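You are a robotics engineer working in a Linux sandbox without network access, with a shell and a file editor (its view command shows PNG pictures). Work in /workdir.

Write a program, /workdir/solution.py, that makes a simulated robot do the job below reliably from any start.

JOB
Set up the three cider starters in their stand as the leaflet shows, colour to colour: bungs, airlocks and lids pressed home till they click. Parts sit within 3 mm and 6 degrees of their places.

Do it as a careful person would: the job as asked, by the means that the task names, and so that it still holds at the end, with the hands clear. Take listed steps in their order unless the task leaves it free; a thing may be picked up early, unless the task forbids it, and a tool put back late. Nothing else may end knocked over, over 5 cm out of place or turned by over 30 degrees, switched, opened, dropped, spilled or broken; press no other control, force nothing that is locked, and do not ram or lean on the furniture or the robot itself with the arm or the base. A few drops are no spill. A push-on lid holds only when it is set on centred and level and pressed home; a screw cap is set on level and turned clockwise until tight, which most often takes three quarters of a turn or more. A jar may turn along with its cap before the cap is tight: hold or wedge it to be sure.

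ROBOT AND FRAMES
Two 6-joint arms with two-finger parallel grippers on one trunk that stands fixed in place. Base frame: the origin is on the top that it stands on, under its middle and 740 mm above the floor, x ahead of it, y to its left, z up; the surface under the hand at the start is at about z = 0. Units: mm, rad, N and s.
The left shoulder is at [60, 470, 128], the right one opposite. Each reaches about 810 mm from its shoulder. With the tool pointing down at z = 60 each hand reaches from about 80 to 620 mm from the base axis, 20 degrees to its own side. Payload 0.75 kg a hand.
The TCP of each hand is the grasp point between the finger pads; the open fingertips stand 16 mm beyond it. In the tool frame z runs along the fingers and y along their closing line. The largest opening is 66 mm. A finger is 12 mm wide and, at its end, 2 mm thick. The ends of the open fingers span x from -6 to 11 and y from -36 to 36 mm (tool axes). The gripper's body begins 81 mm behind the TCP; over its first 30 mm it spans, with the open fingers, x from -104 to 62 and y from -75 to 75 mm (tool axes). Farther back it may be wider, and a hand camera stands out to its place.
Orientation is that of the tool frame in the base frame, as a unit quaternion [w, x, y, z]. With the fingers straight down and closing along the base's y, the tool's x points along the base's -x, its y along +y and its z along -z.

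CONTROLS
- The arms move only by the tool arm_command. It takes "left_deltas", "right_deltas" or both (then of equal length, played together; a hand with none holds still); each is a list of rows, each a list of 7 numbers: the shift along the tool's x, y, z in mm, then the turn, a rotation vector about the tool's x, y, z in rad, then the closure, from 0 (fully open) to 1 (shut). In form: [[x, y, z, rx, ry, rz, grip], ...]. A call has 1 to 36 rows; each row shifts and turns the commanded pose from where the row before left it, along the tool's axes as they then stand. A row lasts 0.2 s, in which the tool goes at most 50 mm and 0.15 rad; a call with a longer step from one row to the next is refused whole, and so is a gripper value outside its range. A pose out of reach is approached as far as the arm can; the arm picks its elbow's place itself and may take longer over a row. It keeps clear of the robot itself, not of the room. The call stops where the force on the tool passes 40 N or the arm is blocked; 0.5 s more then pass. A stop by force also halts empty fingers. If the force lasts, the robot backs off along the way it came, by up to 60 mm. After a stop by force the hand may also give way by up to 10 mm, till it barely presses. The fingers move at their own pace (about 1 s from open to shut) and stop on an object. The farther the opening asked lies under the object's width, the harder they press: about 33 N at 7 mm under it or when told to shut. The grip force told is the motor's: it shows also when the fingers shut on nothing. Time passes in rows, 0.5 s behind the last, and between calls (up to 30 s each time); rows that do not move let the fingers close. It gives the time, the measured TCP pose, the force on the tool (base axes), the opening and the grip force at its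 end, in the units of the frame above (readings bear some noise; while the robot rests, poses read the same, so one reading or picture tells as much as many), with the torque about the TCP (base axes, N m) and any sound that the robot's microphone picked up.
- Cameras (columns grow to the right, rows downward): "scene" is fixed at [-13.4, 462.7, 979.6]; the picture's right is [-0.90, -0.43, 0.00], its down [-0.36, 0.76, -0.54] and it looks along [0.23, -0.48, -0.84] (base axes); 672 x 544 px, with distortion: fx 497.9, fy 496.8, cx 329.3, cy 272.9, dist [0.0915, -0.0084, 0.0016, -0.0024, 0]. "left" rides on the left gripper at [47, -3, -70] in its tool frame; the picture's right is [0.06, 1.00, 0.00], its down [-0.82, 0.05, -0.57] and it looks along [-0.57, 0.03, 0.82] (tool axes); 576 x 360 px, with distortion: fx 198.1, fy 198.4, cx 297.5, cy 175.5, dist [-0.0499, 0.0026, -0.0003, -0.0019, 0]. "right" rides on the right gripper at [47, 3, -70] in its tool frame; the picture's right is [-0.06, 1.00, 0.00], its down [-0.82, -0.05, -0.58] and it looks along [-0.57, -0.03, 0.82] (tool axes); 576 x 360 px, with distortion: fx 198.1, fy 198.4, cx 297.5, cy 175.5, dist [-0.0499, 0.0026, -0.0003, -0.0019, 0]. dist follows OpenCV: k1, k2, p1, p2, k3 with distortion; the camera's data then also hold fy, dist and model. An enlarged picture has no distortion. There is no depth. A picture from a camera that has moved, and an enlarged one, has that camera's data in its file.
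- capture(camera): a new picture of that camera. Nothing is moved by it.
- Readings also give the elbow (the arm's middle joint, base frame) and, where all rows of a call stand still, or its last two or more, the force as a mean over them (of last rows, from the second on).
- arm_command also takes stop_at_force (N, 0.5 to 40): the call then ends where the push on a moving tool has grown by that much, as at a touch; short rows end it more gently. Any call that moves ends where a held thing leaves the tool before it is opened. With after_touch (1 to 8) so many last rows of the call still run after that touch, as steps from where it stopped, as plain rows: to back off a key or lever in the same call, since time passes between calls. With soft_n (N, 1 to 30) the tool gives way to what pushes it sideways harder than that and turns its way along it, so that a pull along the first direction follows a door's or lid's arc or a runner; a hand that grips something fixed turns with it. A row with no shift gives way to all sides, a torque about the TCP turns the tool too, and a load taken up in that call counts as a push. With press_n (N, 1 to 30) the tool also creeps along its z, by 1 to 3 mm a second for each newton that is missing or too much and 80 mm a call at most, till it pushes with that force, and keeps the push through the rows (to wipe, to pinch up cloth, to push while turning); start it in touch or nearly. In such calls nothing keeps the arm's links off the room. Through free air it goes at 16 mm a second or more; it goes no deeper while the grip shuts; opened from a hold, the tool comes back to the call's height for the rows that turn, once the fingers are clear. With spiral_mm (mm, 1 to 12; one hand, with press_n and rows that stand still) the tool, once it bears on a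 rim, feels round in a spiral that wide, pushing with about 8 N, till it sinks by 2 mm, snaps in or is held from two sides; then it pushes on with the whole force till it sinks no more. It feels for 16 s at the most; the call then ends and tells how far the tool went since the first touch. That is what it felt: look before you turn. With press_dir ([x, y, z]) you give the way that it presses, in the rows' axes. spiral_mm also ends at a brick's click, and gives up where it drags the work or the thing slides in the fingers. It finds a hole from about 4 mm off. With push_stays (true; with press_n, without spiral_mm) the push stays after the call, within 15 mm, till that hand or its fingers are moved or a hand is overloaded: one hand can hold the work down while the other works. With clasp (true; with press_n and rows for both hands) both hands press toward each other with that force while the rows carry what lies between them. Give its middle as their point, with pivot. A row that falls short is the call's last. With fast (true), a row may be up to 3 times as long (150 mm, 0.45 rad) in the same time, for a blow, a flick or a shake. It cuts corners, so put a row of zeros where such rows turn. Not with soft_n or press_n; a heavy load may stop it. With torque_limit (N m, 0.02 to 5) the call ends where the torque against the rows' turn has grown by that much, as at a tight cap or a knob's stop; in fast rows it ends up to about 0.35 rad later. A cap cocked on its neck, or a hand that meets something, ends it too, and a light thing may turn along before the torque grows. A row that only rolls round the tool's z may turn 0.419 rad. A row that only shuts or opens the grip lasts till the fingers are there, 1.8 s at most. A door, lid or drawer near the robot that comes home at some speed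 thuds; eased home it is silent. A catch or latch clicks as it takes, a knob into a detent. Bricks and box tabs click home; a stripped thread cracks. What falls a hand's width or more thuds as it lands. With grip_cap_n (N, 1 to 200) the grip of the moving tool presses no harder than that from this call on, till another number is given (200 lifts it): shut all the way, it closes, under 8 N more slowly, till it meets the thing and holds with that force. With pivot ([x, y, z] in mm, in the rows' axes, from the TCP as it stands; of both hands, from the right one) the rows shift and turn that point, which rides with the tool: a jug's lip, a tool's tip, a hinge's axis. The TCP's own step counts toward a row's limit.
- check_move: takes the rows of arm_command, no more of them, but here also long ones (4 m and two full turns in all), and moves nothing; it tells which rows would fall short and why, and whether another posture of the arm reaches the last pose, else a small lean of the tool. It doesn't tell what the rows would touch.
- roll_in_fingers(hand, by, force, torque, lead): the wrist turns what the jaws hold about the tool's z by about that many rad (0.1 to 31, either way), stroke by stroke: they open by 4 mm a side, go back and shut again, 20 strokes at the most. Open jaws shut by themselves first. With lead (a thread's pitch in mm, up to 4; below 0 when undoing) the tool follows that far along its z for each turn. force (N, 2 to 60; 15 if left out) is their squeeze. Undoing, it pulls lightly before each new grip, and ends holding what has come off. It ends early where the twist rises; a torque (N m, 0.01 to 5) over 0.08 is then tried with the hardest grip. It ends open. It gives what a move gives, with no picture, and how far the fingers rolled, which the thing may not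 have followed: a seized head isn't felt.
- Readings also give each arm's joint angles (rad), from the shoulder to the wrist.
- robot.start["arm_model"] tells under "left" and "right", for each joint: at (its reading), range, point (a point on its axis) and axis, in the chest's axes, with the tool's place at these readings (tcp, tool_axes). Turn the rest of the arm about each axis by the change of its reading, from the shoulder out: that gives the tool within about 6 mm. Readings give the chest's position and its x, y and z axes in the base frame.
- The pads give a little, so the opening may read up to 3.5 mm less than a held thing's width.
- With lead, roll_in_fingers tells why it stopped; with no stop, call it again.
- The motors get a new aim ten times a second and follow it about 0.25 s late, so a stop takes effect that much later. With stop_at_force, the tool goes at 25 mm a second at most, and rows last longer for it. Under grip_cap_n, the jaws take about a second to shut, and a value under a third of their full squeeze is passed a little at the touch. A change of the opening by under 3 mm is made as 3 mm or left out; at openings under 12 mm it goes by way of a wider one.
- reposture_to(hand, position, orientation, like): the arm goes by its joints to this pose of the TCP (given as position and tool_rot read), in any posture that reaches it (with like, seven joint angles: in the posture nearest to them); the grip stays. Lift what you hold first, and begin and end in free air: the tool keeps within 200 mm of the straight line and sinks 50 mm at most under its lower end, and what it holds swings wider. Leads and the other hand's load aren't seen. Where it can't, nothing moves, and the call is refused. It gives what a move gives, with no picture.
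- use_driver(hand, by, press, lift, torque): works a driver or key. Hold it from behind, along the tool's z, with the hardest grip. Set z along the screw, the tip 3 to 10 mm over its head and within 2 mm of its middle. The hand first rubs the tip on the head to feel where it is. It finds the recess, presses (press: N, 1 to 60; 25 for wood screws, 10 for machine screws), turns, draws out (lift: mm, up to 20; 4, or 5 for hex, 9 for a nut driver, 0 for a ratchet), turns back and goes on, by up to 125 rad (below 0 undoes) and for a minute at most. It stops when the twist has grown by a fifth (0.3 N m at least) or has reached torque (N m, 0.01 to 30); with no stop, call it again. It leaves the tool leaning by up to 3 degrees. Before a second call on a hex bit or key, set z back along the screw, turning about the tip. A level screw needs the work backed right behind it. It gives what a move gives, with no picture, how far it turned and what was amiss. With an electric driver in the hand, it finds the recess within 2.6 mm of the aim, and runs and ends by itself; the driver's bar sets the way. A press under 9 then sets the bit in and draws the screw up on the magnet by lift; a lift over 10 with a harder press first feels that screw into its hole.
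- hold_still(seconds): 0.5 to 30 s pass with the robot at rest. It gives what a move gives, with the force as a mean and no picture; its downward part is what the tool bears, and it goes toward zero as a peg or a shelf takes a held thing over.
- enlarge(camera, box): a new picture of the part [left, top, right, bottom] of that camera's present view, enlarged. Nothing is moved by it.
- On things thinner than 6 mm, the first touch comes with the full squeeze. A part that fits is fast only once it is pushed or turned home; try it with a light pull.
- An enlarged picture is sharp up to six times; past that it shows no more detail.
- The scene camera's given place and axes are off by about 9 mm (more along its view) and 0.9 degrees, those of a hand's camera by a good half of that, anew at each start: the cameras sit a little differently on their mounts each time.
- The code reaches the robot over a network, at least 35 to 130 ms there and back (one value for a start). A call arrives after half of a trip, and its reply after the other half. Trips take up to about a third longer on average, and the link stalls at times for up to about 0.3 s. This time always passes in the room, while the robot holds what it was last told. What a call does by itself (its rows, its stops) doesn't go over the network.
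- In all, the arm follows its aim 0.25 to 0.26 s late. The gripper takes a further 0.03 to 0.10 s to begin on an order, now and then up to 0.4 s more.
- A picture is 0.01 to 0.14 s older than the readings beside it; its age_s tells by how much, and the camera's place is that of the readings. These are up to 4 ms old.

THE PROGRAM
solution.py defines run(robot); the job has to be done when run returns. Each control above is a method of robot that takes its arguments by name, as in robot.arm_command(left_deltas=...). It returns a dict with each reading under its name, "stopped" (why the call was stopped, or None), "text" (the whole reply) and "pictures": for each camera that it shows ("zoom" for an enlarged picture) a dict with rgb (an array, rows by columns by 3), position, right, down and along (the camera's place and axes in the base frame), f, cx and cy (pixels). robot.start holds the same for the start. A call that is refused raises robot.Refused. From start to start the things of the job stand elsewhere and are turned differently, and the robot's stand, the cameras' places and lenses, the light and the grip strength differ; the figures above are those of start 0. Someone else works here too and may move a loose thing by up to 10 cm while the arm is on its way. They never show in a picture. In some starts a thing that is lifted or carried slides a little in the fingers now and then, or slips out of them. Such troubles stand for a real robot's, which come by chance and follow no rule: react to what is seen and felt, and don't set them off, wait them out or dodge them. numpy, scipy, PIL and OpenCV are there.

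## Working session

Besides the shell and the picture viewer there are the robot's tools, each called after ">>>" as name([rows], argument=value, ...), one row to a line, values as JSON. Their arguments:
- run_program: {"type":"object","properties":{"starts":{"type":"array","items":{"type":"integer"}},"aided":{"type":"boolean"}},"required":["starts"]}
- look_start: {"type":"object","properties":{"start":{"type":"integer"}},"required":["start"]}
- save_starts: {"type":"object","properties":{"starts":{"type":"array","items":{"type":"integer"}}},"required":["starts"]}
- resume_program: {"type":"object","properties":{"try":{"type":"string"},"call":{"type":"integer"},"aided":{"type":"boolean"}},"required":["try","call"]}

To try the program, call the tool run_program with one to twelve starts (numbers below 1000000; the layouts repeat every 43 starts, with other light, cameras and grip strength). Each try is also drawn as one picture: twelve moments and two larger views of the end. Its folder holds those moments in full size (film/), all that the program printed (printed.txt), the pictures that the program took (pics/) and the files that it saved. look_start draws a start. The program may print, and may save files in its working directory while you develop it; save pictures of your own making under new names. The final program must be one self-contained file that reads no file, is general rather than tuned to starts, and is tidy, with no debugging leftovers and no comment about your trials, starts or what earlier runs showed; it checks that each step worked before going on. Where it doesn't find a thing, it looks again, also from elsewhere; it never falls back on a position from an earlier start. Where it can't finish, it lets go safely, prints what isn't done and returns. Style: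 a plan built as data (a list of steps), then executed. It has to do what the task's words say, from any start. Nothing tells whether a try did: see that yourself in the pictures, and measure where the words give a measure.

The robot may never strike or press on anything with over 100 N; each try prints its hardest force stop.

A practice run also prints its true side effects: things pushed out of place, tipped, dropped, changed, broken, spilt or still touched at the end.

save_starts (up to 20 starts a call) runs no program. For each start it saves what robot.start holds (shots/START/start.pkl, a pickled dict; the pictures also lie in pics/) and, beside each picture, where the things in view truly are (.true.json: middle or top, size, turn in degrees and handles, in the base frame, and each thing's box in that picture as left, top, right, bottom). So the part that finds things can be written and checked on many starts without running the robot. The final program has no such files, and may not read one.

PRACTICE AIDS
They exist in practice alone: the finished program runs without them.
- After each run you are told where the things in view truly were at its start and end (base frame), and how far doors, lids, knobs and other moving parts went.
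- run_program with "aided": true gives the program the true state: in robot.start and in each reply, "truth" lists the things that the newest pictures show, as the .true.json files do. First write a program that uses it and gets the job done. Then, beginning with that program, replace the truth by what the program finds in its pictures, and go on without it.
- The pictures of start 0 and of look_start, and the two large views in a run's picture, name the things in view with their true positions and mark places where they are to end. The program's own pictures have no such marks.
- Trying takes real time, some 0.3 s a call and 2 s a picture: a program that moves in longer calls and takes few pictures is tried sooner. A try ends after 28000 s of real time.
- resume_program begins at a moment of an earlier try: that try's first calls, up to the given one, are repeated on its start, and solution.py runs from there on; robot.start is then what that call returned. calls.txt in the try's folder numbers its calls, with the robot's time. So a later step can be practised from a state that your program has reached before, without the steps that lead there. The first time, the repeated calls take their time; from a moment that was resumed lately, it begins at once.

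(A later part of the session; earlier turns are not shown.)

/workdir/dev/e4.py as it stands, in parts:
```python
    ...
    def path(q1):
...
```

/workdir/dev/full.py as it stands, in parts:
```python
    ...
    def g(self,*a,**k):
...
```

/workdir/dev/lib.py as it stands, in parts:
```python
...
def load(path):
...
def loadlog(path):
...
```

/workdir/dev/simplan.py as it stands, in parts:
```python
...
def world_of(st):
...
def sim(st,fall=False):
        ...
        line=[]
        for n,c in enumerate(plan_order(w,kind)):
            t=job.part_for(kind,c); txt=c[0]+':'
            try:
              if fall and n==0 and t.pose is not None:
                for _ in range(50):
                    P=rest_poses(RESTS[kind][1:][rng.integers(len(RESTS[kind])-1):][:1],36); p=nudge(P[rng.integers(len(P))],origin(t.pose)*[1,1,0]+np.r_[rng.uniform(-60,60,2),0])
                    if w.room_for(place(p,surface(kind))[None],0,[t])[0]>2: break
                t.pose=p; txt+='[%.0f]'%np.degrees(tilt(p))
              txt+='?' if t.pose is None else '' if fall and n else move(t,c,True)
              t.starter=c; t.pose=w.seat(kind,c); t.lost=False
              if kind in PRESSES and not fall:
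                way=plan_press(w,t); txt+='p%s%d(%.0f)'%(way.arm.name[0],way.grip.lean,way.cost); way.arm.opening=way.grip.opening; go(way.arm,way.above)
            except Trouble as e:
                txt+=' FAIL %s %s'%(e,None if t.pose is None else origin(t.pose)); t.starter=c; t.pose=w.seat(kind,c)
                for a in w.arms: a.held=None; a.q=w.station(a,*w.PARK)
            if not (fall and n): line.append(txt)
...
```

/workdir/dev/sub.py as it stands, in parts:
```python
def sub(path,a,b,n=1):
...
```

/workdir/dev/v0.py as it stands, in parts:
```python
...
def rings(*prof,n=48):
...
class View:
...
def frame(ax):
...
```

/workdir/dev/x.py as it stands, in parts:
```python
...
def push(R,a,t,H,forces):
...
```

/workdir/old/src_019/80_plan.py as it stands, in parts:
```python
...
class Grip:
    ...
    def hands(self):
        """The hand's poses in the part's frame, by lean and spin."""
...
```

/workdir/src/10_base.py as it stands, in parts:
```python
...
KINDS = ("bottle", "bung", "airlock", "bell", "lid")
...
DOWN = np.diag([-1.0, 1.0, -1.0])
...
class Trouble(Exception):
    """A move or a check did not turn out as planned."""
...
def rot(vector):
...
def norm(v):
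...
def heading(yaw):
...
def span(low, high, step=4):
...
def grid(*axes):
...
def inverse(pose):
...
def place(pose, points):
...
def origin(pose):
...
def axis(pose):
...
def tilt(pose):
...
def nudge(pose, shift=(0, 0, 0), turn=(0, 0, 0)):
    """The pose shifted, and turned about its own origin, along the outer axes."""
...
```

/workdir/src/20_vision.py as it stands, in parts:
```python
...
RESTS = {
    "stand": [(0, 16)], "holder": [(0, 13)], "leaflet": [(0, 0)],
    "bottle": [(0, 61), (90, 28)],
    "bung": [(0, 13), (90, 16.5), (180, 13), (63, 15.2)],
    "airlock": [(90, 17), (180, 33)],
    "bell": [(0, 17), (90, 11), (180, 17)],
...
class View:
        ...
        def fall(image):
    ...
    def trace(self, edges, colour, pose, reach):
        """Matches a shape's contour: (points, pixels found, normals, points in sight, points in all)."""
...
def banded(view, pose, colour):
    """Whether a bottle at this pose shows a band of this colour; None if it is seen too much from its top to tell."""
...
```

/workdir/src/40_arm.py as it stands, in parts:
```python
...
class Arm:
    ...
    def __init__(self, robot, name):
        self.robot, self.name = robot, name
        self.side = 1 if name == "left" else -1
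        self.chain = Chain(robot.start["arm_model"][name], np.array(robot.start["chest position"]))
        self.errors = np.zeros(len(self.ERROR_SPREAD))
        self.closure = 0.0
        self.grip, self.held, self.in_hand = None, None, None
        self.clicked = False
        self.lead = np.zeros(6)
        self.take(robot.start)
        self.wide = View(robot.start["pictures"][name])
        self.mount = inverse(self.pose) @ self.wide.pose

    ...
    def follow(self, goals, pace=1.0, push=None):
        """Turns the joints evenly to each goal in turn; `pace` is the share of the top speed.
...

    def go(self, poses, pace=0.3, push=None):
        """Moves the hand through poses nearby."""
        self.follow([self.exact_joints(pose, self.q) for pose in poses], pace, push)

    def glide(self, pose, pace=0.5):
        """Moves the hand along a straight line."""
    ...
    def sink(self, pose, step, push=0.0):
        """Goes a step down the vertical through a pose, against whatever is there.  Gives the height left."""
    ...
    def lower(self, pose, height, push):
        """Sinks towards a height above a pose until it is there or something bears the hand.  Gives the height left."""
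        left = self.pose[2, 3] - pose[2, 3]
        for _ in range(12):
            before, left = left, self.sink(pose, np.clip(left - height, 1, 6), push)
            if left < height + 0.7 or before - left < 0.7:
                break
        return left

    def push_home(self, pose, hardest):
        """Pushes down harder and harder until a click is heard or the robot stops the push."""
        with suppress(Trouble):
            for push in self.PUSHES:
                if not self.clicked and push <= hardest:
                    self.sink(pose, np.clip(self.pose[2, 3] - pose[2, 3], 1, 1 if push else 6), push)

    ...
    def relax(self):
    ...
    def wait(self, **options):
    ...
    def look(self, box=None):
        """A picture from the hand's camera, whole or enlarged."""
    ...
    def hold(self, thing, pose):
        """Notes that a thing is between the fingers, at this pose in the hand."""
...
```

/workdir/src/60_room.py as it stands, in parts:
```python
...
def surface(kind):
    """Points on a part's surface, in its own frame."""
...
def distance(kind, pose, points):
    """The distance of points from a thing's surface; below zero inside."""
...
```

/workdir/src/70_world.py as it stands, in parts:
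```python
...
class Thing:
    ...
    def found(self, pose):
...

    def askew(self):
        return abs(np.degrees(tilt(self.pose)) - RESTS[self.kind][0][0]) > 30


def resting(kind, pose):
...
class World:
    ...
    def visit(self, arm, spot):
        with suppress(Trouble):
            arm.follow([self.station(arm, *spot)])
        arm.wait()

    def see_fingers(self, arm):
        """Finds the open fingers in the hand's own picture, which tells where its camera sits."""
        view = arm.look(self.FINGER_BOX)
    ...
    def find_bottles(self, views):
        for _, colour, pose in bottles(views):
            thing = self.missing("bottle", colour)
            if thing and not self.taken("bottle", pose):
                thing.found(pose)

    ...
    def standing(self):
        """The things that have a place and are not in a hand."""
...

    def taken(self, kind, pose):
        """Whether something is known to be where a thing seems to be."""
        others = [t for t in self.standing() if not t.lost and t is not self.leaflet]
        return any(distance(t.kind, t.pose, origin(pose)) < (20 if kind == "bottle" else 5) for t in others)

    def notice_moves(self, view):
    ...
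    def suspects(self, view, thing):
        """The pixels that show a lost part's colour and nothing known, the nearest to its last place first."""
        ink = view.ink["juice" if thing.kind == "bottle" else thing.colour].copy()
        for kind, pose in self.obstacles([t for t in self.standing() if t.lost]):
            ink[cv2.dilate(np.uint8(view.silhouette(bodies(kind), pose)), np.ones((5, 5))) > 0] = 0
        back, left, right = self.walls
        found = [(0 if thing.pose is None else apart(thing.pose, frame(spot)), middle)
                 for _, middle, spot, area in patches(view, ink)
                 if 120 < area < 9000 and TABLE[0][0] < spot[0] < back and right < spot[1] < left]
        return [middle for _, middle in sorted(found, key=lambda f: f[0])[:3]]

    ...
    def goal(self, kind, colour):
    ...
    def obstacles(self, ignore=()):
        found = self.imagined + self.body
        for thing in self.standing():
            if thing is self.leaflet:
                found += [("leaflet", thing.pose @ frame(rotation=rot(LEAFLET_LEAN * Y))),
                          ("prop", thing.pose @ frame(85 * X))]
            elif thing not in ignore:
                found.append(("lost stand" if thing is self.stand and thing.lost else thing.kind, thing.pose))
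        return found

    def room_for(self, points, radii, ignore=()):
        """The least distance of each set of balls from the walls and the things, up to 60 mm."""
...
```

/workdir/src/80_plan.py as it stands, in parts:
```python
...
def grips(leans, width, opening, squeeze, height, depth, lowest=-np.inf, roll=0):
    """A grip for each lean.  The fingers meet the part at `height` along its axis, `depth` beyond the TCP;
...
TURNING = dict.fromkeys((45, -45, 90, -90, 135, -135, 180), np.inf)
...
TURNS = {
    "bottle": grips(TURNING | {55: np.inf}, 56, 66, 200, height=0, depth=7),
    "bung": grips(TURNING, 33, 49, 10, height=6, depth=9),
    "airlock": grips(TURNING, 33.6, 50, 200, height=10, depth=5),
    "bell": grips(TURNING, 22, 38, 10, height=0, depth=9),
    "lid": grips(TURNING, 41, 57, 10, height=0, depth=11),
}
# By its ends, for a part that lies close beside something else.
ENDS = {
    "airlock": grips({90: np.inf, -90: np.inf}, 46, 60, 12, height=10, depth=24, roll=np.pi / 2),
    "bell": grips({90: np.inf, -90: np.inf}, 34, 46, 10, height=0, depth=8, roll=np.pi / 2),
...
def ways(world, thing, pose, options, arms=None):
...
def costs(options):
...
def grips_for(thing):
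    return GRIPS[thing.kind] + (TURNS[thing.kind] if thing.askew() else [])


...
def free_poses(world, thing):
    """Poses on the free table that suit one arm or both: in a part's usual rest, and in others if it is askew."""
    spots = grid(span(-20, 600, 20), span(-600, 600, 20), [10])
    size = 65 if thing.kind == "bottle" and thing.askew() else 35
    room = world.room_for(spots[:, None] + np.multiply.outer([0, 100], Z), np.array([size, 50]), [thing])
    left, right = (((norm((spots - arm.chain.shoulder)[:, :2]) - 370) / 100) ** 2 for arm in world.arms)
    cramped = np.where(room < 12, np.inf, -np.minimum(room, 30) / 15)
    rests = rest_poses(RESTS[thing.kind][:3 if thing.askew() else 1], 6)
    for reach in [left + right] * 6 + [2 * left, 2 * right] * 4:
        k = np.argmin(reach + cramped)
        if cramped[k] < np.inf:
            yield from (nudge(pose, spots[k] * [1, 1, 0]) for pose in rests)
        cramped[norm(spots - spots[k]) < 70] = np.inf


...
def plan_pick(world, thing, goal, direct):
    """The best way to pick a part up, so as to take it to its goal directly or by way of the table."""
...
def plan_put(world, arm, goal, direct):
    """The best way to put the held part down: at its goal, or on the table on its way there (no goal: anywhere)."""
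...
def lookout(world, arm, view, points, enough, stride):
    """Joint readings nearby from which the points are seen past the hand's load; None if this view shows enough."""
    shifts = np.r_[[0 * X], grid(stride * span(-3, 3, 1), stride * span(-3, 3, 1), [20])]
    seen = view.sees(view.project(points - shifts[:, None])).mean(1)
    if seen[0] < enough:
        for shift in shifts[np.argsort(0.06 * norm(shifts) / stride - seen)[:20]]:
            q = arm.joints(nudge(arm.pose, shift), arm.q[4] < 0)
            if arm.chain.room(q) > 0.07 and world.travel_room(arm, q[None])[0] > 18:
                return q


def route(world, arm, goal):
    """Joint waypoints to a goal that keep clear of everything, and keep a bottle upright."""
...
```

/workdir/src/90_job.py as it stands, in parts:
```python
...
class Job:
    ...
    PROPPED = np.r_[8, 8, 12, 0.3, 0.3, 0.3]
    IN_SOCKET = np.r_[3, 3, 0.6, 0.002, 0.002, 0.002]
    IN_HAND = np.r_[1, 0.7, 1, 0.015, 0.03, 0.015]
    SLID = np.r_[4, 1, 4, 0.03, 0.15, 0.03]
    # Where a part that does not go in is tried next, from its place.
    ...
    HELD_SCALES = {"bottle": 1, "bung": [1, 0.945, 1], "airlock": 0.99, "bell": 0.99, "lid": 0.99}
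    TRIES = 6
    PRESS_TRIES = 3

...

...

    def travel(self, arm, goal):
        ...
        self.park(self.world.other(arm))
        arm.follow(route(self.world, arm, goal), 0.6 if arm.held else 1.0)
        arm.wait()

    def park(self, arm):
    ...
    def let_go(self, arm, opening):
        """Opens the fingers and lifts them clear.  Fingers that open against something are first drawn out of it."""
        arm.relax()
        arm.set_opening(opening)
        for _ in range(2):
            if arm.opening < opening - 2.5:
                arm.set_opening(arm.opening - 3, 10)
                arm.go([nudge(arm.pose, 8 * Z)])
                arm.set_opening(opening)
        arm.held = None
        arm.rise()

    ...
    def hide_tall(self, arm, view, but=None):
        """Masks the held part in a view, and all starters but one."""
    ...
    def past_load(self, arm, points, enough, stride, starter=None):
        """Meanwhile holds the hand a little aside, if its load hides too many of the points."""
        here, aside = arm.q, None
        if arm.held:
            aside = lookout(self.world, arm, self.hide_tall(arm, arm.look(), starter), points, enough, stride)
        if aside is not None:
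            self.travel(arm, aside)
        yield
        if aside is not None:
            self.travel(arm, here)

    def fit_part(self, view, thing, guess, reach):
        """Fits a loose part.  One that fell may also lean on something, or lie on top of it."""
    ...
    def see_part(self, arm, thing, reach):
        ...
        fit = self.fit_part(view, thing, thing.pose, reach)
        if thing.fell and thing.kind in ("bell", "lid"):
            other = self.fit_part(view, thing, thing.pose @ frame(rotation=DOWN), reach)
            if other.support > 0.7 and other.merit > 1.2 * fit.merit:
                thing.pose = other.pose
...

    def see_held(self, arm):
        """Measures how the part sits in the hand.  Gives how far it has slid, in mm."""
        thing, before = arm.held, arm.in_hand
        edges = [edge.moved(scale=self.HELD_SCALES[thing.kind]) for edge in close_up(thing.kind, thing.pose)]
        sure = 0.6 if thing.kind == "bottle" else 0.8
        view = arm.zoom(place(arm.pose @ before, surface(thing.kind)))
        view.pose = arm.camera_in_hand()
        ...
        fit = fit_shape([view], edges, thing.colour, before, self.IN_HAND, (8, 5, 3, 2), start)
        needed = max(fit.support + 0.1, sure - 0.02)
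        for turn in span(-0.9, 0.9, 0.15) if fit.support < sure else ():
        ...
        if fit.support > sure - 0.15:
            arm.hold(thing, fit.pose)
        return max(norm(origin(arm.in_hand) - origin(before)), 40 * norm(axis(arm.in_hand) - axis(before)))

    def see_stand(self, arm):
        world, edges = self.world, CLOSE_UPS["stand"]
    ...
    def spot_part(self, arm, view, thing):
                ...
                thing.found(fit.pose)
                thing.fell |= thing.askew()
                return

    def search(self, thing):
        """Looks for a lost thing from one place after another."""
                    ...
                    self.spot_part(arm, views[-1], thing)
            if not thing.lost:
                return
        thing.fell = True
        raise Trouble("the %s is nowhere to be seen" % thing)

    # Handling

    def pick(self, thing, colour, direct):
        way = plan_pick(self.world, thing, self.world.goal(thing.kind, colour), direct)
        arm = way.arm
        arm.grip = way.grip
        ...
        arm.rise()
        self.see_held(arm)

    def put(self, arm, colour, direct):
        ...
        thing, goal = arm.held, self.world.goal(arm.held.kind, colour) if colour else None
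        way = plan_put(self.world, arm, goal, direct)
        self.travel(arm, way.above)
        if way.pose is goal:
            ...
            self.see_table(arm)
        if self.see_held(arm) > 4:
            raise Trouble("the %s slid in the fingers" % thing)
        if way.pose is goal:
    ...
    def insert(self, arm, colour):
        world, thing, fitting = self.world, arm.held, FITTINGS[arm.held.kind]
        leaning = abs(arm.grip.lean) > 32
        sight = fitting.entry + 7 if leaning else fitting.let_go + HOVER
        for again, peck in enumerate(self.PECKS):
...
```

```bash
cd /workdir; export OMP_NUM_THREADS=1 OPENBLAS_NUM_THREADS=1
cat > /tmp/a.py <<'E'
import sys; sys.path.insert(0,'/workdir/dev')
from lib import *
D=loadlog('/workdir/runs/025_start52'); L=D['log']
for i in (174,197,207,229):
    e=L[i]; 
    if not e.get('fits'): continue
    f=max(e['fits'],key=lambda f:f['support']); v=View(list(e['reply']['pictures'].values())[0],f['light']); v.pose=f['pose']
    print(i+1,origin(f['fit']),np.degrees(tilt(f['fit'])).round(),round(f['support'],2),'banded',banded(v,f['fit'],'green'),'dist to old airlock',distance('airlock',frame([489,-10,17],rot(.45*Z)@rot(np.pi/2*Y)),origin(f['fit'])).round(1))
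E
python3 /tmp/a.py; awk '$1>=794' runs/025_start48/trace.txt | cut -c1-170 | head -40; python3 dev/fits.py 025_start46,025_start48 "zoom and (run[-2:]=='46' and i+1 in (85,90,96) or run[-2:]=='48' and 'held' in tag and i+1 in (635,645,792,802) or run[-2:]=='48' and 'top' in tag and i>805)" 4 0.66
```

```text
175 [511.22 -21.88  28.07] 89.0 0.73 banded False dist to old airlock 6.2
198 [512.99 -22.02  26.44] 92.0 0.78 banded True dist to old airlock 6.3
208 [513.55 -21.11  25.77] 93.0 0.79 banded True dist to old airlock 5.5
230 [511.74 -18.82  31.21] 89.0 0.84 banded True dist to old airlock 5.8
 794 t1011     !! right stopped in row 25 (right hand): the force on the tool passed its limit at 46 N (the readings are from after the stop); the commanded pose is now t
 794 t1011 RECOVER stopped in row 25 (right hand): the force on the tool passed its limit at 46 N (the readings are from after the stop)
 798 t1017 PUT bell red True right lean 25 -1
 800 t1027   at right [ 264. -151.   86.] q [ 1.    0.18  1.83 -0.    1.17 -0.05] miss [-0.4  1.5 -2.9]
 802 t1027   see_held bell sup 0.25/0.87 w 20.2 dG [  2.8  -0.1 -15.2] [-0. 84. -1.] est-true [0.1 1.  1.4] tilt 84/89 true [ 255. -161.   83.]
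 802 t1027 RECOVER the bell slid in the fingers
 804 t1029 PUT bell red True right lean 25 83
 806 t1037   at right [381. -14. 263.] q [ 0.77  0.16  1.85 -1.09 -0.57  0.93] miss [ 2.3 -2.9  2.5]
 808 t1037   see_held bell sup 1.00/1.00 w 20.2 dG [0.4 0.1 1.2] [ 0.  5. -0.] est-true [-0.4 -0.9  0.5] tilt 4/5 true [379. -11. 250.]
 811 t1040   at right [381. -14. 263.] q [ 0.77  0.16  1.85 -1.09 -0.57  0.93] miss [-0.3 -0.3  0.3]
 814 t1041   at right [381. -14. 263.] q [ 0.77  0.16  1.85 -1.09 -0.57  0.92] miss [ 0.2  0.  -0.1]
 814 t1041   see_starter red airlock sup -1.00/-1.00 moved [0. 0. 0.] est-true [-2.  -1.1 -0.5] tilt 0/0 true [378.  -9. 157.]
 814 t1041 RECOVER the red airlock is out of sight
 816 t1043 PUT bell red True right lean 25 87
 818 t1049   at right [374. -11. 262.] q [ 1.06  0.14  1.94  0.59 -0.51 -0.51] miss [-3.   1.8  1.4]
 820 t1049   see_held bell sup 1.00/1.00 w 20.2 dG [-0.  -0.2 -0.3] [ 0.  2. -0.] est-true [-1.3 -0.6  1. ] tilt 2/1 true [374.  -8. 249.]
 823 t1051   at right [374. -11. 262.] q [ 1.06  0.14  1.94  0.59 -0.51 -0.51] miss [-0.4 -0.2  0.1]
 826 t1053   at right [374. -10. 260.] q [ 1.06  0.14  1.94  0.6  -0.51 -0.52] miss [ 0.   1.  -2.2]
 826 t1053   see_starter red airlock sup -1.00/-1.00 moved [0. 0. 0.] est-true [-2.  -1.1 -0.5] tilt 0/0 true [378.  -9. 157.]
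 826 t1053 RECOVER the red airlock is out of sight
 828 t1055 PUT bell red True right lean 25 89
 830 t1059   at right [380. -16. 262.] q [ 0.9   0.14  1.97 -0.24 -0.52  0.21] miss [ 2.6 -2.6  1.9]
 832 t1059   see_held bell sup 0.99/0.99 w 20.2 dG [0.1 0.1 0.3] [-0. -2.  0.] est-true [-1.3 -0.5  0.3] tilt 3/1 true [380. -12. 250.]
 835 t1061   at right [380. -16. 263.] q [ 0.9   0.14  1.97 -0.25 -0.52  0.21] miss [-0.  -0.2  0.3]
 838 t1063   at right [379. -15. 259.] q [ 0.91  0.14  1.97 -0.24 -0.52  0.2 ] miss [-0.7  0.6 -3.1]
 838 t1063   see_starter red airlock sup -1.00/-1.00 moved [0. 0. 0.] est-true [-2.  -1.1 -0.5] tilt 0/0 true [378.  -9. 157.]
 838 t1063 RECOVER the red airlock is out of sight
 840 t1064 PUT bell red True right lean 25 87
 842 t1072   at right [377. -11. 262.] q [ 1.18  0.21  1.83 -2.02  0.77  2.2 ] miss [0.3 0.6 1.2]
 844 t1072   see_held bell sup 1.00/1.00 w 20.2 dG [-0.1  0.1 -0.2] [ 0.  1. -0.] est-true [-2.2 -0.4  0.9] tilt 2/2 true [378.  -9. 249.]
 847 t1074   at right [377. -11. 261.] q [ 1.18  0.21  1.83 -2.02  0.77  2.21] miss [-0.1  0.  -0.8]
 850 t1076   at right [376. -11. 262.] q [ 1.18  0.21  1.83 -2.01  0.77  2.2 ] miss [-0.6  0.3  0.4]
 850 t1076   see_starter red airlock sup -1.00/-1.00 moved [0. 0. 0.] est-true [-2.  -1.1 -0.5] tilt 0/0 true [378.  -9. 157.]
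 850 t1076 RECOVER the red airlock is out of sight
 852 t1078 PUT bell None False right lean 25 88
 852 t1078 RECOVER no way to put the bell down
10
```

View /tmp/m.png

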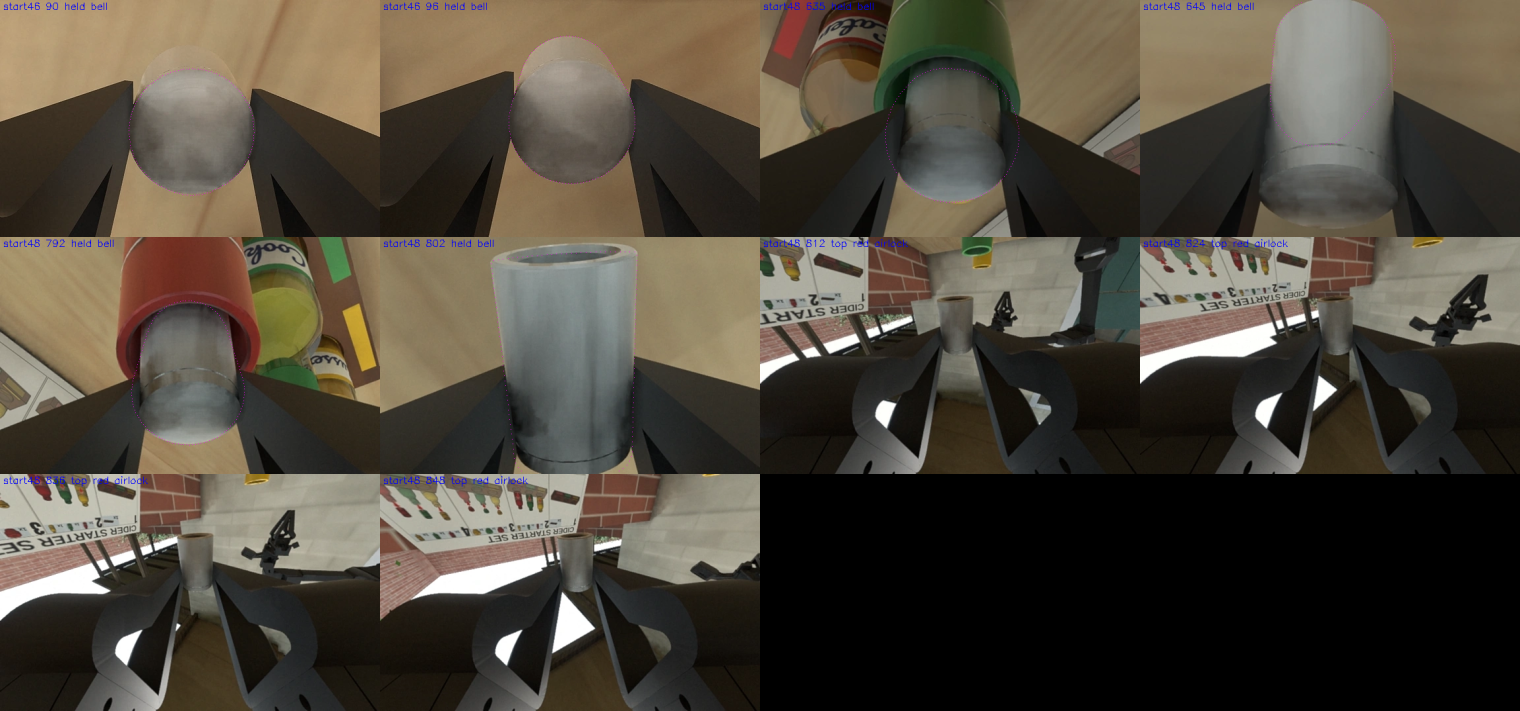

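```bash
cd /workdir; cat > /tmp/b.py <<'E'
import re,glob,sys,numpy as np
from collections import defaultdict
num=lambda s:np.array([float(x) for x in s.split()])
S=defaultdict(list); A=[]
for f in sorted(sum((glob.glob('/workdir/runs/%s*/trace.txt'%a) for a in ('021','022','023','025')),[])):
    run=f.split('/')[-2].replace('_start','.'); prev=''
    for l in open(f):
        m=re.search(r'see_held (\w+ )?(\w+) sup (\S+)/(\S+) w (\S+) dG \[(.*?)\] \[(.*?)\] est-true \[(.*?)\] tilt (\d+)/(\S+)',l)
        if m and ' sink ' not in prev:
            a,b=float(m[3]),float(m[4]); S[m[2]].append((max(a,b),run+':'+l.split()[0],m[9],m[10]))
            if b>a+0.09: A.append('%s %.2f/%.2f d%.0f r%.0f e%.0f t%s/%s %s'%(m[2][:3],a,b,np.linalg.norm(num(m[6])),np.linalg.norm(num(m[7])),np.linalg.norm(num(m[8])),m[9],m[10],run+':'+l.split()[0]))
        if '!!' not in l: prev=l
for k,v in S.items(): print(k,len(v),np.percentile([x[0] for x in v],[0,1,3,10,50]).round(2),['%.2f %s t%s/%s'%x for x in sorted(v)[:6]])
print('\n'.join(sorted(A)))
E
python3 /tmp/b.py
```

```text
bottle 311 [0.19 0.44 0.63 0.68 0.77] ['0.19 025.53:164 t0/90', '0.36 023.5:190 t90/58', '0.41 023.5:195 t2/31', '0.44 022.9:126 t91/91', '0.44 025.53:168 t1/90', '0.60 022.7:201 t89/89']
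bung 268 [0.82 0.89 0.95 0.99 1.  ] ['0.82 023.6:378 t92/90', '0.89 021.19:228 t0/0', '0.89 023.6:485 t1/0', '0.89 025.54:234 t0/0', '0.90 021.3:274 t0/0', '0.90 023.8:293 t0/0']
airlock 270 [0.59 0.85 0.91 0.96 1.  ] ['0.59 025.60:421 t89/90', '0.70 025.60:426 t2/179', '0.85 021.8:426 t0/1', '0.85 023.8:544 t0/1', '0.86 023.1:681 t1/0', '0.86 025.44:531 t90/90']
bell 320 [0.59 0.84 0.88 0.93 1.  ] ['0.59 025.48:645 t0/46', '0.77 022.11:896 t90/90', '0.82 023.1:822 t4/3', '0.84 025.44:701 t1/1', '0.85 022.11:960 t1/180', '0.86 023.4:821 t1/0']
lid 222 [0.78 0.89 0.97 0.98 1.  ] ['0.78 022.10:895 t1/1', '0.79 022.10:816 t1/1', '0.88 023.1:986 t0/1', '0.91 023.1:1065 t1/3', '0.92 025.54:833 t1/0', '0.94 022.9:950 t1/0']
bel 0.12/0.59 d0 r0 e3 t0/46 025.48:645
bel 0.25/0.87 d15 r84 e2 t84/89 025.48:802
bel 0.27/1.00 d0 r0 e7 t0/52 025.50:675
bel 0.32/1.00 d0 r0 e12 t90/54 025.48:706
bel 0.37/1.00 d0 r0 e8 t0/53 025.50:683
bel 0.37/1.00 d14 r46 e1 t47/49 025.53:797
bel 0.40/0.96 d9 r35 e3 t35/34 025.50:853
bel 0.41/1.00 d17 r46 e1 t46/46 025.47:548
bel 0.46/0.97 d6 r14 e2 t14/14 025.50:816
bel 0.51/0.99 d7 r4 e1 t4/4 025.47:643
bel 0.52/0.97 d0 r0 e13 t0/20 025.50:838
bel 0.58/1.00 d6 r22 e1 t22/22 025.46:96
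bel 0.59/0.95 d7 r21 e1 t22/23 025.56:710
bel 0.60/1.00 d5 r15 e2 t16/15 025.50:747
bel 0.61/1.00 d6 r18 e3 t18/18 025.50:764
bel 0.63/1.00 d10 r12 e2 t12/12 025.44:603
bel 0.63/1.00 d7 r22 e1 t23/23 025.56:748
bel 0.64/1.00 d5 r22 e1 t111/115 023.12:1376
bel 0.66/0.99 d7 r11 e2 t11/12 025.50:780
bel 0.74/0.99 d4 r15 e3 t15/14 025.50:795
bel 0.79/0.96 d6 r22 e7 t23/0 025.46:90
bot 0.07/0.19 d0 r0 e124 t0/90 025.53:164
bot 0.23/0.36 d0 r0 e24 t90/58 023.5:190
bot 0.30/0.41 d0 r0 e26 t2/31 023.5:195
bot 0.38/0.89 d15 r6 e21 t86/90 022.9:195
bot 0.42/0.67 d1 r1 e3 t88/89 023.6:116
bot 0.52/0.65 d2 r1 e2 t92/91 022.11:143
bot 0.53/0.91 d10 r9 e16 t81/90 023.1:123
bot 0.58/0.88 d9 r30 e7 t60/89 022.1:114
bot 0.59/0.71 d3 r0 e1 t0/1 023.6:254
lid 0.54/1.00 d3 r1 e1 t1/1 025.60:909
lid 0.54/1.00 d4 r11 e1 t10/10 025.53:933
lid 0.73/0.98 d4 r1 e1 t0/0 025.58:851
lid 0.73/1.00 d5 r3 e1 t3/3 022.9:1036
```

```bash
cd /workdir; cat dev/mc.py dev/sub.py; cat src/30_kin.py | head -70
```

```text
# can a fallen part be picked? random poses, touching something or free
src=open('/workdir/dev/simplan.py').read().split("def sim(")[0]; exec(src)
from collections import defaultdict
def one(st):
    job,w=world_of(st); rng=np.random.default_rng(st); res=[]
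    for kind in KINDS:
        t=[t for t in w.parts if t.kind==kind and t.pose is not None][0]; home=t.pose
        for rest in RESTS[kind][1:]:
            for touching in (1,):
                for _ in range(3000):
                    P=rest_poses([rest],36); p=nudge(P[rng.integers(len(P))],[rng.uniform(60,640),rng.uniform(-560,600),rng.uniform(-.7,.7)])
                    if min(norm((origin(p)-a.chain.shoulder)[:2]) for a in w.arms)>590: continue
                    r=w.room_for(place(p,surface(kind))[None],0,[t])[0]
                    if (0<r<3 if touching else r>10): break
                t.pose=p
                ok=costs(ways(w,t,p,grips_for(t))).min()<np.inf
                try:
                    way=plan_pick(w,t,w.goal(kind,'green'),True); msg=''
                    a=way.arm; a.grip=way.grip; a.hold(t,inverse(way.hand))
                    try: plan_put(w,a,w.goal(kind,'green'),True)
                    finally: a.held=None
                except Trouble as e: msg=str(e)[:13]
                near=min(w.obstacles([t]),key=lambda o:distance(*o,origin(p)))[0]
                res.append((kind,rest[0],touching,ok,msg,near,origin(p).round(0),st))
        t.pose=home
    return res
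if __name__=='__main__':
    from multiprocessing import Pool
    with Pool(2) as p: R=sum(p.map(one,[int(a) for a in sys.argv[1:]]),[])
    pickle.dump(R,open('/tmp/mc.pkl','wb'))
    S=defaultdict(list)
    for r in R: S[r[:3]].append(r)
    for k,v in S.items(): print(k,'regular %d planned %d of %d'%(sum(r[3] for r in v),sum(not r[4] for r in v),len(v)),[r[5]+('*' if 'get' not in r[4] else '') for r in v if r[4]])
def sub(path,a,b,n=1):
    path='/workdir/'+(path if '/' in path else [f for f in ('src/'+x for x in __import__('os').listdir('/workdir/src')) if path in f][0])
    s=open(path).read(); assert s.count(a)>=1,(path,a); open(path,'w').write(s.replace(a,b) if n==0 else s.replace(a,b,n))

# -------------------------------------------------------------- kinematics

class Chain:
    """One arm's six joints: pan, shoulder, elbow, roll, wrist and tool roll."""

    JOINTS = [0, 1, 3, 4, 5, 6]
    TOOL = np.array([[0, 0, 1.0], [0, 1, 0], [-1, 0, 0]])

    def __init__(self, model, chest):
        points, at = np.array(model["point"]), model["at"]
        side = np.sign(model["axis"][0][2])
        self.signs = np.array([side, 1, 1, side, 1, side])
        self.limits = np.array(model["range"])[self.JOINTS]
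        self.shoulder = points[1] + chest
        upper = points[3] - points[1]
        self.lengths = norm(np.array([upper, points[5] - points[3], model["tcp"] - points[5]]))
        self.bend = np.arctan2(upper @ heading(side * at[0]), upper[2]) - at[1]

    def angles(self, readings):
        return np.array(readings)[self.JOINTS] * self.signs

    def links(self, q):
        """The tool's pose, and each joint's axis and a point on it."""
        q = np.asarray(q)
        turn = lambda about, angle: rot(np.multiply.outer(angle, about))
        pan = turn(Z, q[..., 0])
        fore = pan @ turn(Y, q[..., 1] + q[..., 2] - np.pi / 2)
        hand = fore @ turn(X, q[..., 3]) @ turn(Y, q[..., 4])
        elbow = self.shoulder + self.lengths[0] * (pan @ turn(Y, q[..., 1] + self.bend))[..., 2]
        wrist = elbow + self.lengths[1] * fore[..., 0]
        pose = frame(wrist + self.lengths[2] * hand[..., 0], hand @ turn(X, q[..., 5]) @ self.TOOL)
        shoulder = np.broadcast_to(self.shoulder, elbow.shape)
        axes = np.stack([pan[..., 2], pan[..., 1], pan[..., 1], fore[..., 0], hand[..., 1], hand[..., 0]], -2)
        return pose, axes, np.stack([shoulder, shoulder, elbow, wrist, wrist, wrist], -2)

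    def pose(self, q):
        return self.links(q)[0]

    def jacobian(self, q):
        pose, axes, points = self.links(q)
        return np.swapaxes(np.concatenate([np.cross(axes, origin(pose)[..., None, :] - points), axes], -1), -1, -2)

    def solve(self, pose, flipped=False):
        """The joint angles for tool poses, with the elbow up; NaN where out of reach."""
        upper, fore, tool = self.lengths
        wrist = origin(pose) - tool * axis(pose) - self.shoulder
        pan, span = np.arctan2(wrist[..., 1], wrist[..., 0]), norm(wrist)
        with np.errstate(invalid="ignore"):
            at_shoulder = np.arccos((upper ** 2 + span ** 2 - fore ** 2) / (2 * upper * span))
            at_elbow = np.arccos((upper ** 2 + fore ** 2 - span ** 2) / (2 * upper * fore))
        lift = np.arccos(wrist[..., 2] / span) - at_shoulder - self.bend
        elbow = np.pi - at_elbow + self.bend
        forearm = rot(np.multiply.outer(pan, Z)) @ rot(np.multiply.outer(np.nan_to_num(lift + elbow) - np.pi / 2, Y))
        rest = np.swapaxes(forearm, -1, -2) @ pose[..., :3, :3] @ self.TOOL.T
        s = np.where(flipped, -1, 1)
        return np.stack([pan, lift, elbow, np.arctan2(s * rest[..., 1, 0], -s * rest[..., 2, 0]),
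                         s * np.arccos(np.clip(rest[..., 0, 0], -1, 1)),
                         np.arctan2(s * rest[..., 0, 1], s * rest[..., 0, 2])], -1)

    def room(self, q):
        """How far the joints are from their stops and from the stretched elbow."""
        low = np.maximum(self.limits[:, 0], [-9, -9, self.bend + 0.1, -9, -9, -9])
        return np.nan_to_num(np.minimum(q - low, self.limits[:, 1] - q).min(-1), nan=-1)
```

```bash
cd /workdir; export OMP_NUM_THREADS=1 OPENBLAS_NUM_THREADS=1; cat > /tmp/e.py <<'E'
exec(open('/workdir/dev/sub.py').read())
# F1
sub('job','''        leaning = abs(arm.grip.lean) > 32
''','''        leaning = tilt(arm.in_hand) < np.radians(148)
''')
sub('job','''                arm.wait()
            if again:
                self.see_held(arm)
            if thing.kind == "bottle":''','''                arm.wait()
            if thing.kind == "bottle":''')
sub('job','''            self.see_held(arm)
            pose = inverse(world''','''            if thing.kind in ("bung", "lid"):
                self.see_held(arm)
            pose = inverse(world''')
sub('job','''                break
            arm.relax()
        else:''','''                break
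            arm.relax()
            arm.glide(nudge(hand, (fitting.entry + 15) * Z), 0.4)
            arm.wait()
            self.see_held(arm)
            if arm.astray:
                raise Trouble("the %s turned in the fingers" % thing)
        else:''')
# F2, F6, astray
sub('job','''        thing, before = arm.held, arm.in_hand
''','''        thing, before = arm.held, arm.in_hand
        if not arm.grips():
            raise Trouble("the %s has slipped out of the fingers" % thing)
''')
sub('job','needed = max(fit.support + 0.1, sure - 0.02)','needed = max(fit.support + 0.2, sure - 0.02)')
sub('job','''            arm.hold(thing, fit.pose)
        return max''','''            arm.hold(thing, fit.pose)
        arm.astray = fit.support <= sure - 0.15 or norm(axis(arm.in_hand) - arm.grip.hands[0, 2, :3]) > 0.35
        thing.fell |= arm.astray
        return max''')
sub('job','''        way = plan_put(self.world, arm, goal, direct)
''','''        way = plan_put(self.world, arm, goal, direct and not arm.astray)
''')
sub('job','''        if self.see_held(arm) > 4:
''','''        if self.see_held(arm) > 4 or arm.astray and way.pose is goal:
''')
sub('arm','''        self.clicked = False
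''','''        self.astray = False    # the held part sits far from its place in the grip, or it is not known how
        self.clicked = False
''')
sub('plan','''(TURNS[thing.kind] if thing.askew() else [])''','''(TURNS[thing.kind] if thing.fell else [])''')
sub('plan','''and in others if it is askew."""''','''and in others after a fall."""''')
sub('plan','''thing.kind == "bottle" and thing.askew() else''','''thing.kind == "bottle" and thing.fell else''')
sub('plan','''[:3 if thing.askew() else 1]''','''[:3 if thing.fell else 1]''')
sub('world','''
    def askew(self):
        return abs(np.degrees(tilt(self.pose)) - RESTS[self.kind][0][0]) > 30
''','')
# F3
sub('job','''        if thing.fell and thing.kind in ("bell", "lid"):
            other = self.fit_part(view, thing, thing.pose @ frame(rotation=DOWN), reach)
''','''        if thing.kind in self.REVERSED and (thing.fell or fit.support < 0.8):
            other = self.fit_part(view, thing, thing.pose @ self.REVERSED[thing.kind], reach)
''')
sub('job','''    TRIES = 6
''','''    # Parts that look much the same the other way round.
    REVERSED = {"airlock": frame(20 * Z, DOWN), "bell": frame(0 * Z, DOWN), "lid": frame(0 * Z, DOWN)}
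    TRIES = 6
''')
# F4
sub('arm','''        """Pushes down harder and harder until a click is heard or the robot stops the push."""''','''        """Pushes down harder and harder until a click is heard, the push is stopped, or nothing is there."""''')
sub('arm','''                if not self.clicked and push <= hardest:
                    self.sink(pose, np.clip(self.pose[2, 3] - pose[2, 3], 1, 1 if push else 6), push)''','''                left = self.pose[2, 3] - pose[2, 3]
                if not self.clicked and push <= hardest and left > -8:
                    self.sink(pose, np.clip(left, 1, 1 if push else 6), push)''')
# F5
sub('world','''    def taken(self, kind, pose):
        """Whether something is known to be where a thing seems to be."""
        others = [t for t in self.standing() if not t.lost and t is not self.leaflet]
        return any(distance(t.kind, t.pose, origin(pose)) < (20 if kind == "bottle" else 5) for t in others)
''','''    def taken(self, kind, pose, margin=5):
        """Whether something is known to be where a thing seems to be, other than what it may have pushed away."""
        light = KINDS[1:] if kind == "bottle" else ()
        others = [t for t in self.standing() if not t.lost and t.kind not in ("leaflet", *light)]
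        return any(distance(t.kind, t.pose, origin(pose)) < margin for t in others)

    def pushed_away(self, thing):
        """The loose parts that cannot be where they were, since this thing is there now."""
        return [t for t in self.parts if t is not thing and not t.lost and not t.starter
                and distance(thing.kind, thing.pose, place(t.pose, surface(t.kind))).min() < -4]
''')
sub('world','''not self.taken("bottle", pose):''','''not self.taken("bottle", pose, 20):''')
sub('world','''        for kind, pose in self.obstacles([t for t in self.standing() if t.lost]):''','''        for kind, pose in self.obstacles():''')
sub('world','''            elif thing not in ignore:
                found.append(("lost stand" if thing is self.stand and thing.lost else thing.kind, thing.pose))''','''            elif thing is self.stand and thing.lost:
                found.append(("lost stand", thing.pose))
            elif not thing.lost and thing not in ignore:
                found.append((thing.kind, thing.pose))''')
sub('job','''                thing.fell |= thing.askew()
''','''                thing.fell |= abs(np.degrees(tilt(fit.pose)) - RESTS[thing.kind][0][0]) > 8
''')
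sub('job','''            if not thing.lost:
                return
        thing.fell = True
        raise Trouble("the %s is nowhere to be seen" % thing)
''','''            if not thing.lost:
                break
        else:
            thing.fell = True
            raise Trouble("the %s is nowhere to be seen" % thing)
        for other in world.pushed_away(thing) if thing.fell else ():
            other.lost = other.fell = True
            with suppress(Trouble):
                self.search(other)
''')
# F7
sub('job','''        here, aside = arm.q, None
        if arm.held:
            aside = lookout(self.world, arm, self.hide_tall(arm, arm.look(), starter), points, enough, stride)
        if aside is not None:
            self.travel(arm, aside)
        yield
        if aside is not None:
            self.travel(arm, here)
''','''        here, aside = arm.q, None
        if arm.held:
            aside = lookout(self.world, arm, self.hide_tall(arm, arm.look(), starter), points, enough, stride)
        if aside is not None:
            self.travel(arm, aside)
        yield
        if aside is not None:
            self.travel(arm, here)
''')
E
python3 /tmp/e.py; grep -n "askew" src/*.py dev/full.py dev/simplan.py dev/mc.py; awk '$1>=636 && $1<=665' runs/025_start47/trace.txt | cut -c1-170;  awk '$1>=615 && $1<=640' runs/025_start60/trace.txt | cut -c1-170; grep -c "" /dev/null; for f in runs/025*/trace.txt; do awk '/see_(starter|stand)/{if(p~/ at / && pp~/ at /) n++} {pp=p; p=$0} END{printf "%d ", n}' $f; done
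```

```text
 641 t 701     descend 49 miss [-0.9 -0.3 -0.6] [ 0.  -0.3  0.2]
 643 t 701   see_held bell sup 0.51/0.99 w 20.5 dG [4.9 0.  5.4] [ 0. -4. -0.] est-true [0.7 0.3 0.9] tilt 4/4 true [388. 285. 206.]
 646 t 704   at left [385. 276. 246.] q [-0.55 -0.37  2.05  0.04  0.74 -0.06] miss [ 0.   1.4 -2.2]
 647 t 704   see_starter red airlock sup -1.00/-1.00 moved [0. 0. 0.] est-true [ 1.  -0.1  1. ] tilt 0/0 true [389. 286. 157.]
 647 t 704 RECOVER no clear way for the left arm
 649 t 705 PUT bell red True left lean 38 38
 651 t 709   at left [391. 288. 271.] q [-0.28 -0.26  1.85 -0.48  1.11  0.87] miss [ 2.1  0.7 -0.7]
 653 t 709   see_held bell sup 1.00/1.00 w 20.5 dG [-0.1 -0.   0.2] [-0.  1.  0.] est-true [0.4 0.5 0.3] tilt 1/0 true [392. 286. 249.]
 658 t 713     descend 49 miss [-0.3 -0.7 -0.5] [-0.1  0.1 -0.3]
 661 t 714   see_starter red airlock sup 0.96/0.96 moved [-0.7  0.7 -0.1] est-true [0.3 0.5 0.9] tilt 0/0 true [389. 286. 157.]
 662 t 715     descend 45 miss [ 0.1  0.3 -0.1] [ 0.1  0.1 -0.2]
 663 t 716     sink 6.0 push 0 off [ 0.4  1.  40.2] [0.2 0.  0.3] Fz 4.8 
 664 t 716     sink 6.0 push 0 off [ 0.9  0.  36.8] [-0.1 -0.1  0.4] Fz 4.7 
 665 t 717     sink 6.0 push 0 off [ 1.1  0.3 33.1] [-0.  -0.2  0.3] Fz 3.8 
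 615 t 715   see_part red airlock sup 0.96/0.96 moved [ 0.1 -0.3 -0.2] est-true [-0.6  0.2 -1.1] tilt 90/90 true [ 305. -482.   17.]
 618 t 718     descend 0 miss [-0.9 -0.1 -1.1] [ 0.2  0.  -0.4]
 623 t 722   see_held red airlock sup 1.00/1.00 w 31.9 dG [ 0.8 -0.7 -0.7] [ 0.  0. -0.] est-true [-0.9  0.2  0.5] tilt 90/90 true [ 306. -483.   71.]
 623 t 722 PUT red airlock red True right lean 78 78
 625 t 733 RECOVER the right arm cannot get there
 627 t 734 PUT red airlock red True right lean 78 78
 629 t 742   at right [387. -97. 213.] q [ 1.04  0.03  2.13  1.05 -0.67 -0.77] miss [-0.1  2.7 -5.7]
 631 t 742   see_held red airlock sup 0.97/0.97 w 31.9 dG [-0.   0.1  0. ] [-0. -0.  0.] est-true [-1.7 -0.3  0.1] tilt 0/1 true [399. -90. 207.]
 633 t 744     descend 27 miss [ 0.3  0.3 -0.8] [ 0.2 -0.2 -0.1]
 636 t 744   see_starter red bung sup 1.00/1.00 moved [-2.  -2.4  1. ] est-true [-1.3 -0.1  1.1] tilt 0/0 true [397. -95. 131.]
0
3 1 4 0 5 1 0 4 1 7 0 1 
```

```bash
cd /workdir; export OMP_NUM_THREADS=1 OPENBLAS_NUM_THREADS=1; cat > /tmp/e.py <<'E'
exec(open('/workdir/dev/sub.py').read())
sub('job','''        here, aside = arm.q, None
        if arm.held:
            aside = lookout(self.world, arm, self.hide_tall(arm, arm.look(), starter), points, enough, stride)
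        if aside is not None:
            self.travel(arm, aside)
        yield
        if aside is not None:
            self.travel(arm, here)
''','''        path = [arm.q]
        if arm.held:
            path.extend(lookout(self.world, arm, self.hide_tall(arm, arm.look(), starter), points, enough, stride))
        arm.carry(path[1:])
        yield
        arm.carry(path[-2::-1])
''')
sub('job','''        arm.follow(route(self.world, arm, goal), 0.6 if arm.held else 1.0)
        arm.wait()
''','''        arm.carry(route(self.world, arm, goal))
''')
sub('arm','''    def go(self, poses''','''    def carry(self, goals):
        """Passes through joint waypoints, gently with a load, and comes to rest."""
        if len(goals):
            self.follow(goals, 0.6 if self.held else 1.0)
            self.wait()

    def go(self, poses''')
sub('plan','''    """Joint readings nearby from which the points are seen past the hand's load; None if this view shows enough."""''','''    """The way to a place nearby from which the points are seen past the hand's load, unless this view shows enough."""''')
sub('plan','''                return q
''','''                return route(world, arm, q)
    return []
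''')
sub('dev/simplan.py',"t.pose=p; txt+=","t.pose=p; t.fell=True; txt+=")
E
python3 /tmp/e.py; cat > dev/mcb.py <<'E'
# can a fallen bottle be picked? rolls from near its place until it touches something
src=open('/workdir/dev/simplan.py').read().split("def sim(")[0]; exec(src)
from collections import Counter
def cases(w,st,n):
    rng=np.random.default_rng(st); B=[t for t in w.parts if t.kind=='bottle']; small=[t for t in w.parts if t.kind!='bottle']
    S=rings(*[(28,z) for z in range(-61,20,10)],(17,45),(17,61),(8,-61))[::2]
    for k in range(n):
        t=B[k%3]; home=t.pose
        for _ in range(3000):
            a=origin(home)+rng.choice([0,0,rng.random()])*(origin(w.stand.pose)-origin(home)); yaw=rng.uniform(0,2*np.pi)
            p=frame(np.r_[(a+heading(yaw)*rng.uniform(20,90))[:2],28],rot(yaw*Z)@rot(np.pi/2*Y))
            room=lambda p,ig=[]: min(w.room_for(place(p,S)[None],0,[t]+ig)[0], w.walls[0]-place(p,S)[:,0].max())
            if room(p)<0: continue
            d=heading(yaw+rng.choice([-1,1])*np.pi/2+rng.normal()*.4)
            for _ in range(int(rng.uniform(0,150))):
                q=nudge(p,d)
                if room(q)<0: break
                p=q
            break
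        t.pose=p; t.fell=True
        yield t,room(p)
        t.pose=home; t.fell=False
def one(st):
    job,w=world_of(st); res=[]
    for t,r in cases(w,st,int(os.environ.get('N',12))):
        p=t.pose; ok=costs(ways(w,t,p,grips_for(t))).min()<np.inf; msg=''
        if not ok or 'FULL' in os.environ:
          try:
            way=plan_pick(w,t,w.goal('bottle',t.colour),True)
            if 'FULL' in os.environ:
                a=way.arm; a.grip=way.grip; a.hold(t,inverse(way.hand))
                try: plan_put(w,a,w.goal('bottle',t.colour),True)
                finally: a.held=None
          except Trouble as e: msg=str(e)[:13]
        near=sorted(w.obstacles([t]),key=lambda o:distance(*o,place(p,surface('bottle'))).min())[0][0]
        res.append((ok,msg,near if r<3 else 'free',origin(p).round(0),st,round(min(norm((origin(p)-a.chain.shoulder)[:2]) for a in w.arms)),p))
    return res
if __name__=='__main__':
    from multiprocessing import Pool
    with Pool(2) as p: R=sum(p.map(one,[int(a) for a in sys.argv[1:]]),[])
    pickle.dump(R,open('/tmp/mc.pkl','wb'))
    print('regular %d planned %d of %d'%(sum(r[0] for r in R),sum(not r[1] for r in R),len(R)),Counter(r[2] for r in R))
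    for r in R:
        if r[1]: print(r[1:6])
E
time N=12 python3 dev/mcb.py $(seq 0 19)
```

```text
regular 216 planned 227 of 240 Counter({'free': 151, 'bottle': 27, 'bung': 26, 'stand': 20, 'base': 13, 'airlock': 1, 'lid': 1, 'bell': 1})
('no way to get', 'bottle', array([657., 489.,  28.]), 3, 597)
('no way to get', 'stand', array([474., 295.,  28.]), 4, 449)
('no way to get', 'stand', array([416., 265.,  28.]), 5, 410)
('no way to get', 'bottle', array([502., 167.,  28.]), 7, 536)
('no way to get', 'stand', array([343., 122.,  28.]), 8, 448)
('no way to get', 'free', array([357., 257.,  28.]), 8, 365)
('no way to get', 'bung', array([584., 588.,  28.]), 9, 537)
('no way to get', 'stand', array([457., 104.,  28.]), 11, 540)
('no way to get', 'bottle', array([602., 342.,  28.]), 13, 557)
('no way to get', 'bottle', array([657., 324.,  28.]), 13, 614)
('no way to get', 'bottle', array([655., 323.,  28.]), 13, 613)
('no way to get', 'free', array([646., 278.,  28.]), 13, 617)
('no way to get', 'bottle', array([380., 434.,  28.]), 17, 322)
real	0m21.109s
user	0m38.528s
sys	0m0.336s
```

```bash
cd /workdir; export OMP_NUM_THREADS=1 OPENBLAS_NUM_THREADS=1; cat > /tmp/e.py <<'E'
exec(open('/workdir/dev/sub.py').read())
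sub('plan','''# By its ends, for a part that lies close beside something else.
ENDS = {
''','''# By or near its ends, for a part that lies close beside something else.
ENDS = {
    "bottle": [grip for z in (-45, -25, 12) for grip in grips(TURNING | {65: np.inf}, 56, 66, 200, height=z, depth=7)],
''')
E
python3 /tmp/e.py; time N=12 python3 dev/mcb.py $(seq 0 19); cat > /tmp/p.py <<'E'
src=open('/workdir/dev/simplan.py').read().split("def sim(")[0]; exec(src)
R=[r for r in pickle.load(open('/tmp/mc.pkl','rb')) if r[1]]
ims=[]
for r in R[:12]:
    job,w=world_of(r[4]); p=r[6]; g=grid(span(-190,190,1),span(-190,190,1),[20])*[-1,-1,1]+origin(p)*[1,1,0]
    im=np.full((len(g),3),255,np.uint8)
    for k,o in w.obstacles():
        for z,c in ((0,150),(60,60)): im[distance(k,o,g+z*Z)<0]=c
    im[distance('bottle',p,g)<0]=(0,0,255); im[g[:,0]>w.walls[0]]=(200,0,0)
    im=im.reshape(381,381,3).copy(); cv2.putText(im,'%s %s'%(r[4],r[3]),(5,15),0,.5,(0,120,0),1); ims.append(im)
while len(ims)%4: ims.append(ims[0]*0)
cv2.imwrite('/tmp/m.png',np.vstack([np.hstack(ims[k:k+4]) for k in range(0,len(ims),4)]))
E
python3 /tmp/p.py
```

```text
regular 216 planned 236 of 240 Counter({'free': 151, 'bottle': 27, 'bung': 26, 'stand': 20, 'base': 13, 'airlock': 1, 'lid': 1, 'bell': 1})
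('no way to get', 'bottle', array([657., 489.,  28.]), 3, 597)
('no way to get', 'bung', array([584., 588.,  28.]), 9, 537)
('no way to get', 'bottle', array([657., 324.,  28.]), 13, 614)
('no way to get', 'bottle', array([655., 323.,  28.]), 13, 613)
real	0m18.916s
user	0m34.779s
sys	0m0.254s
```

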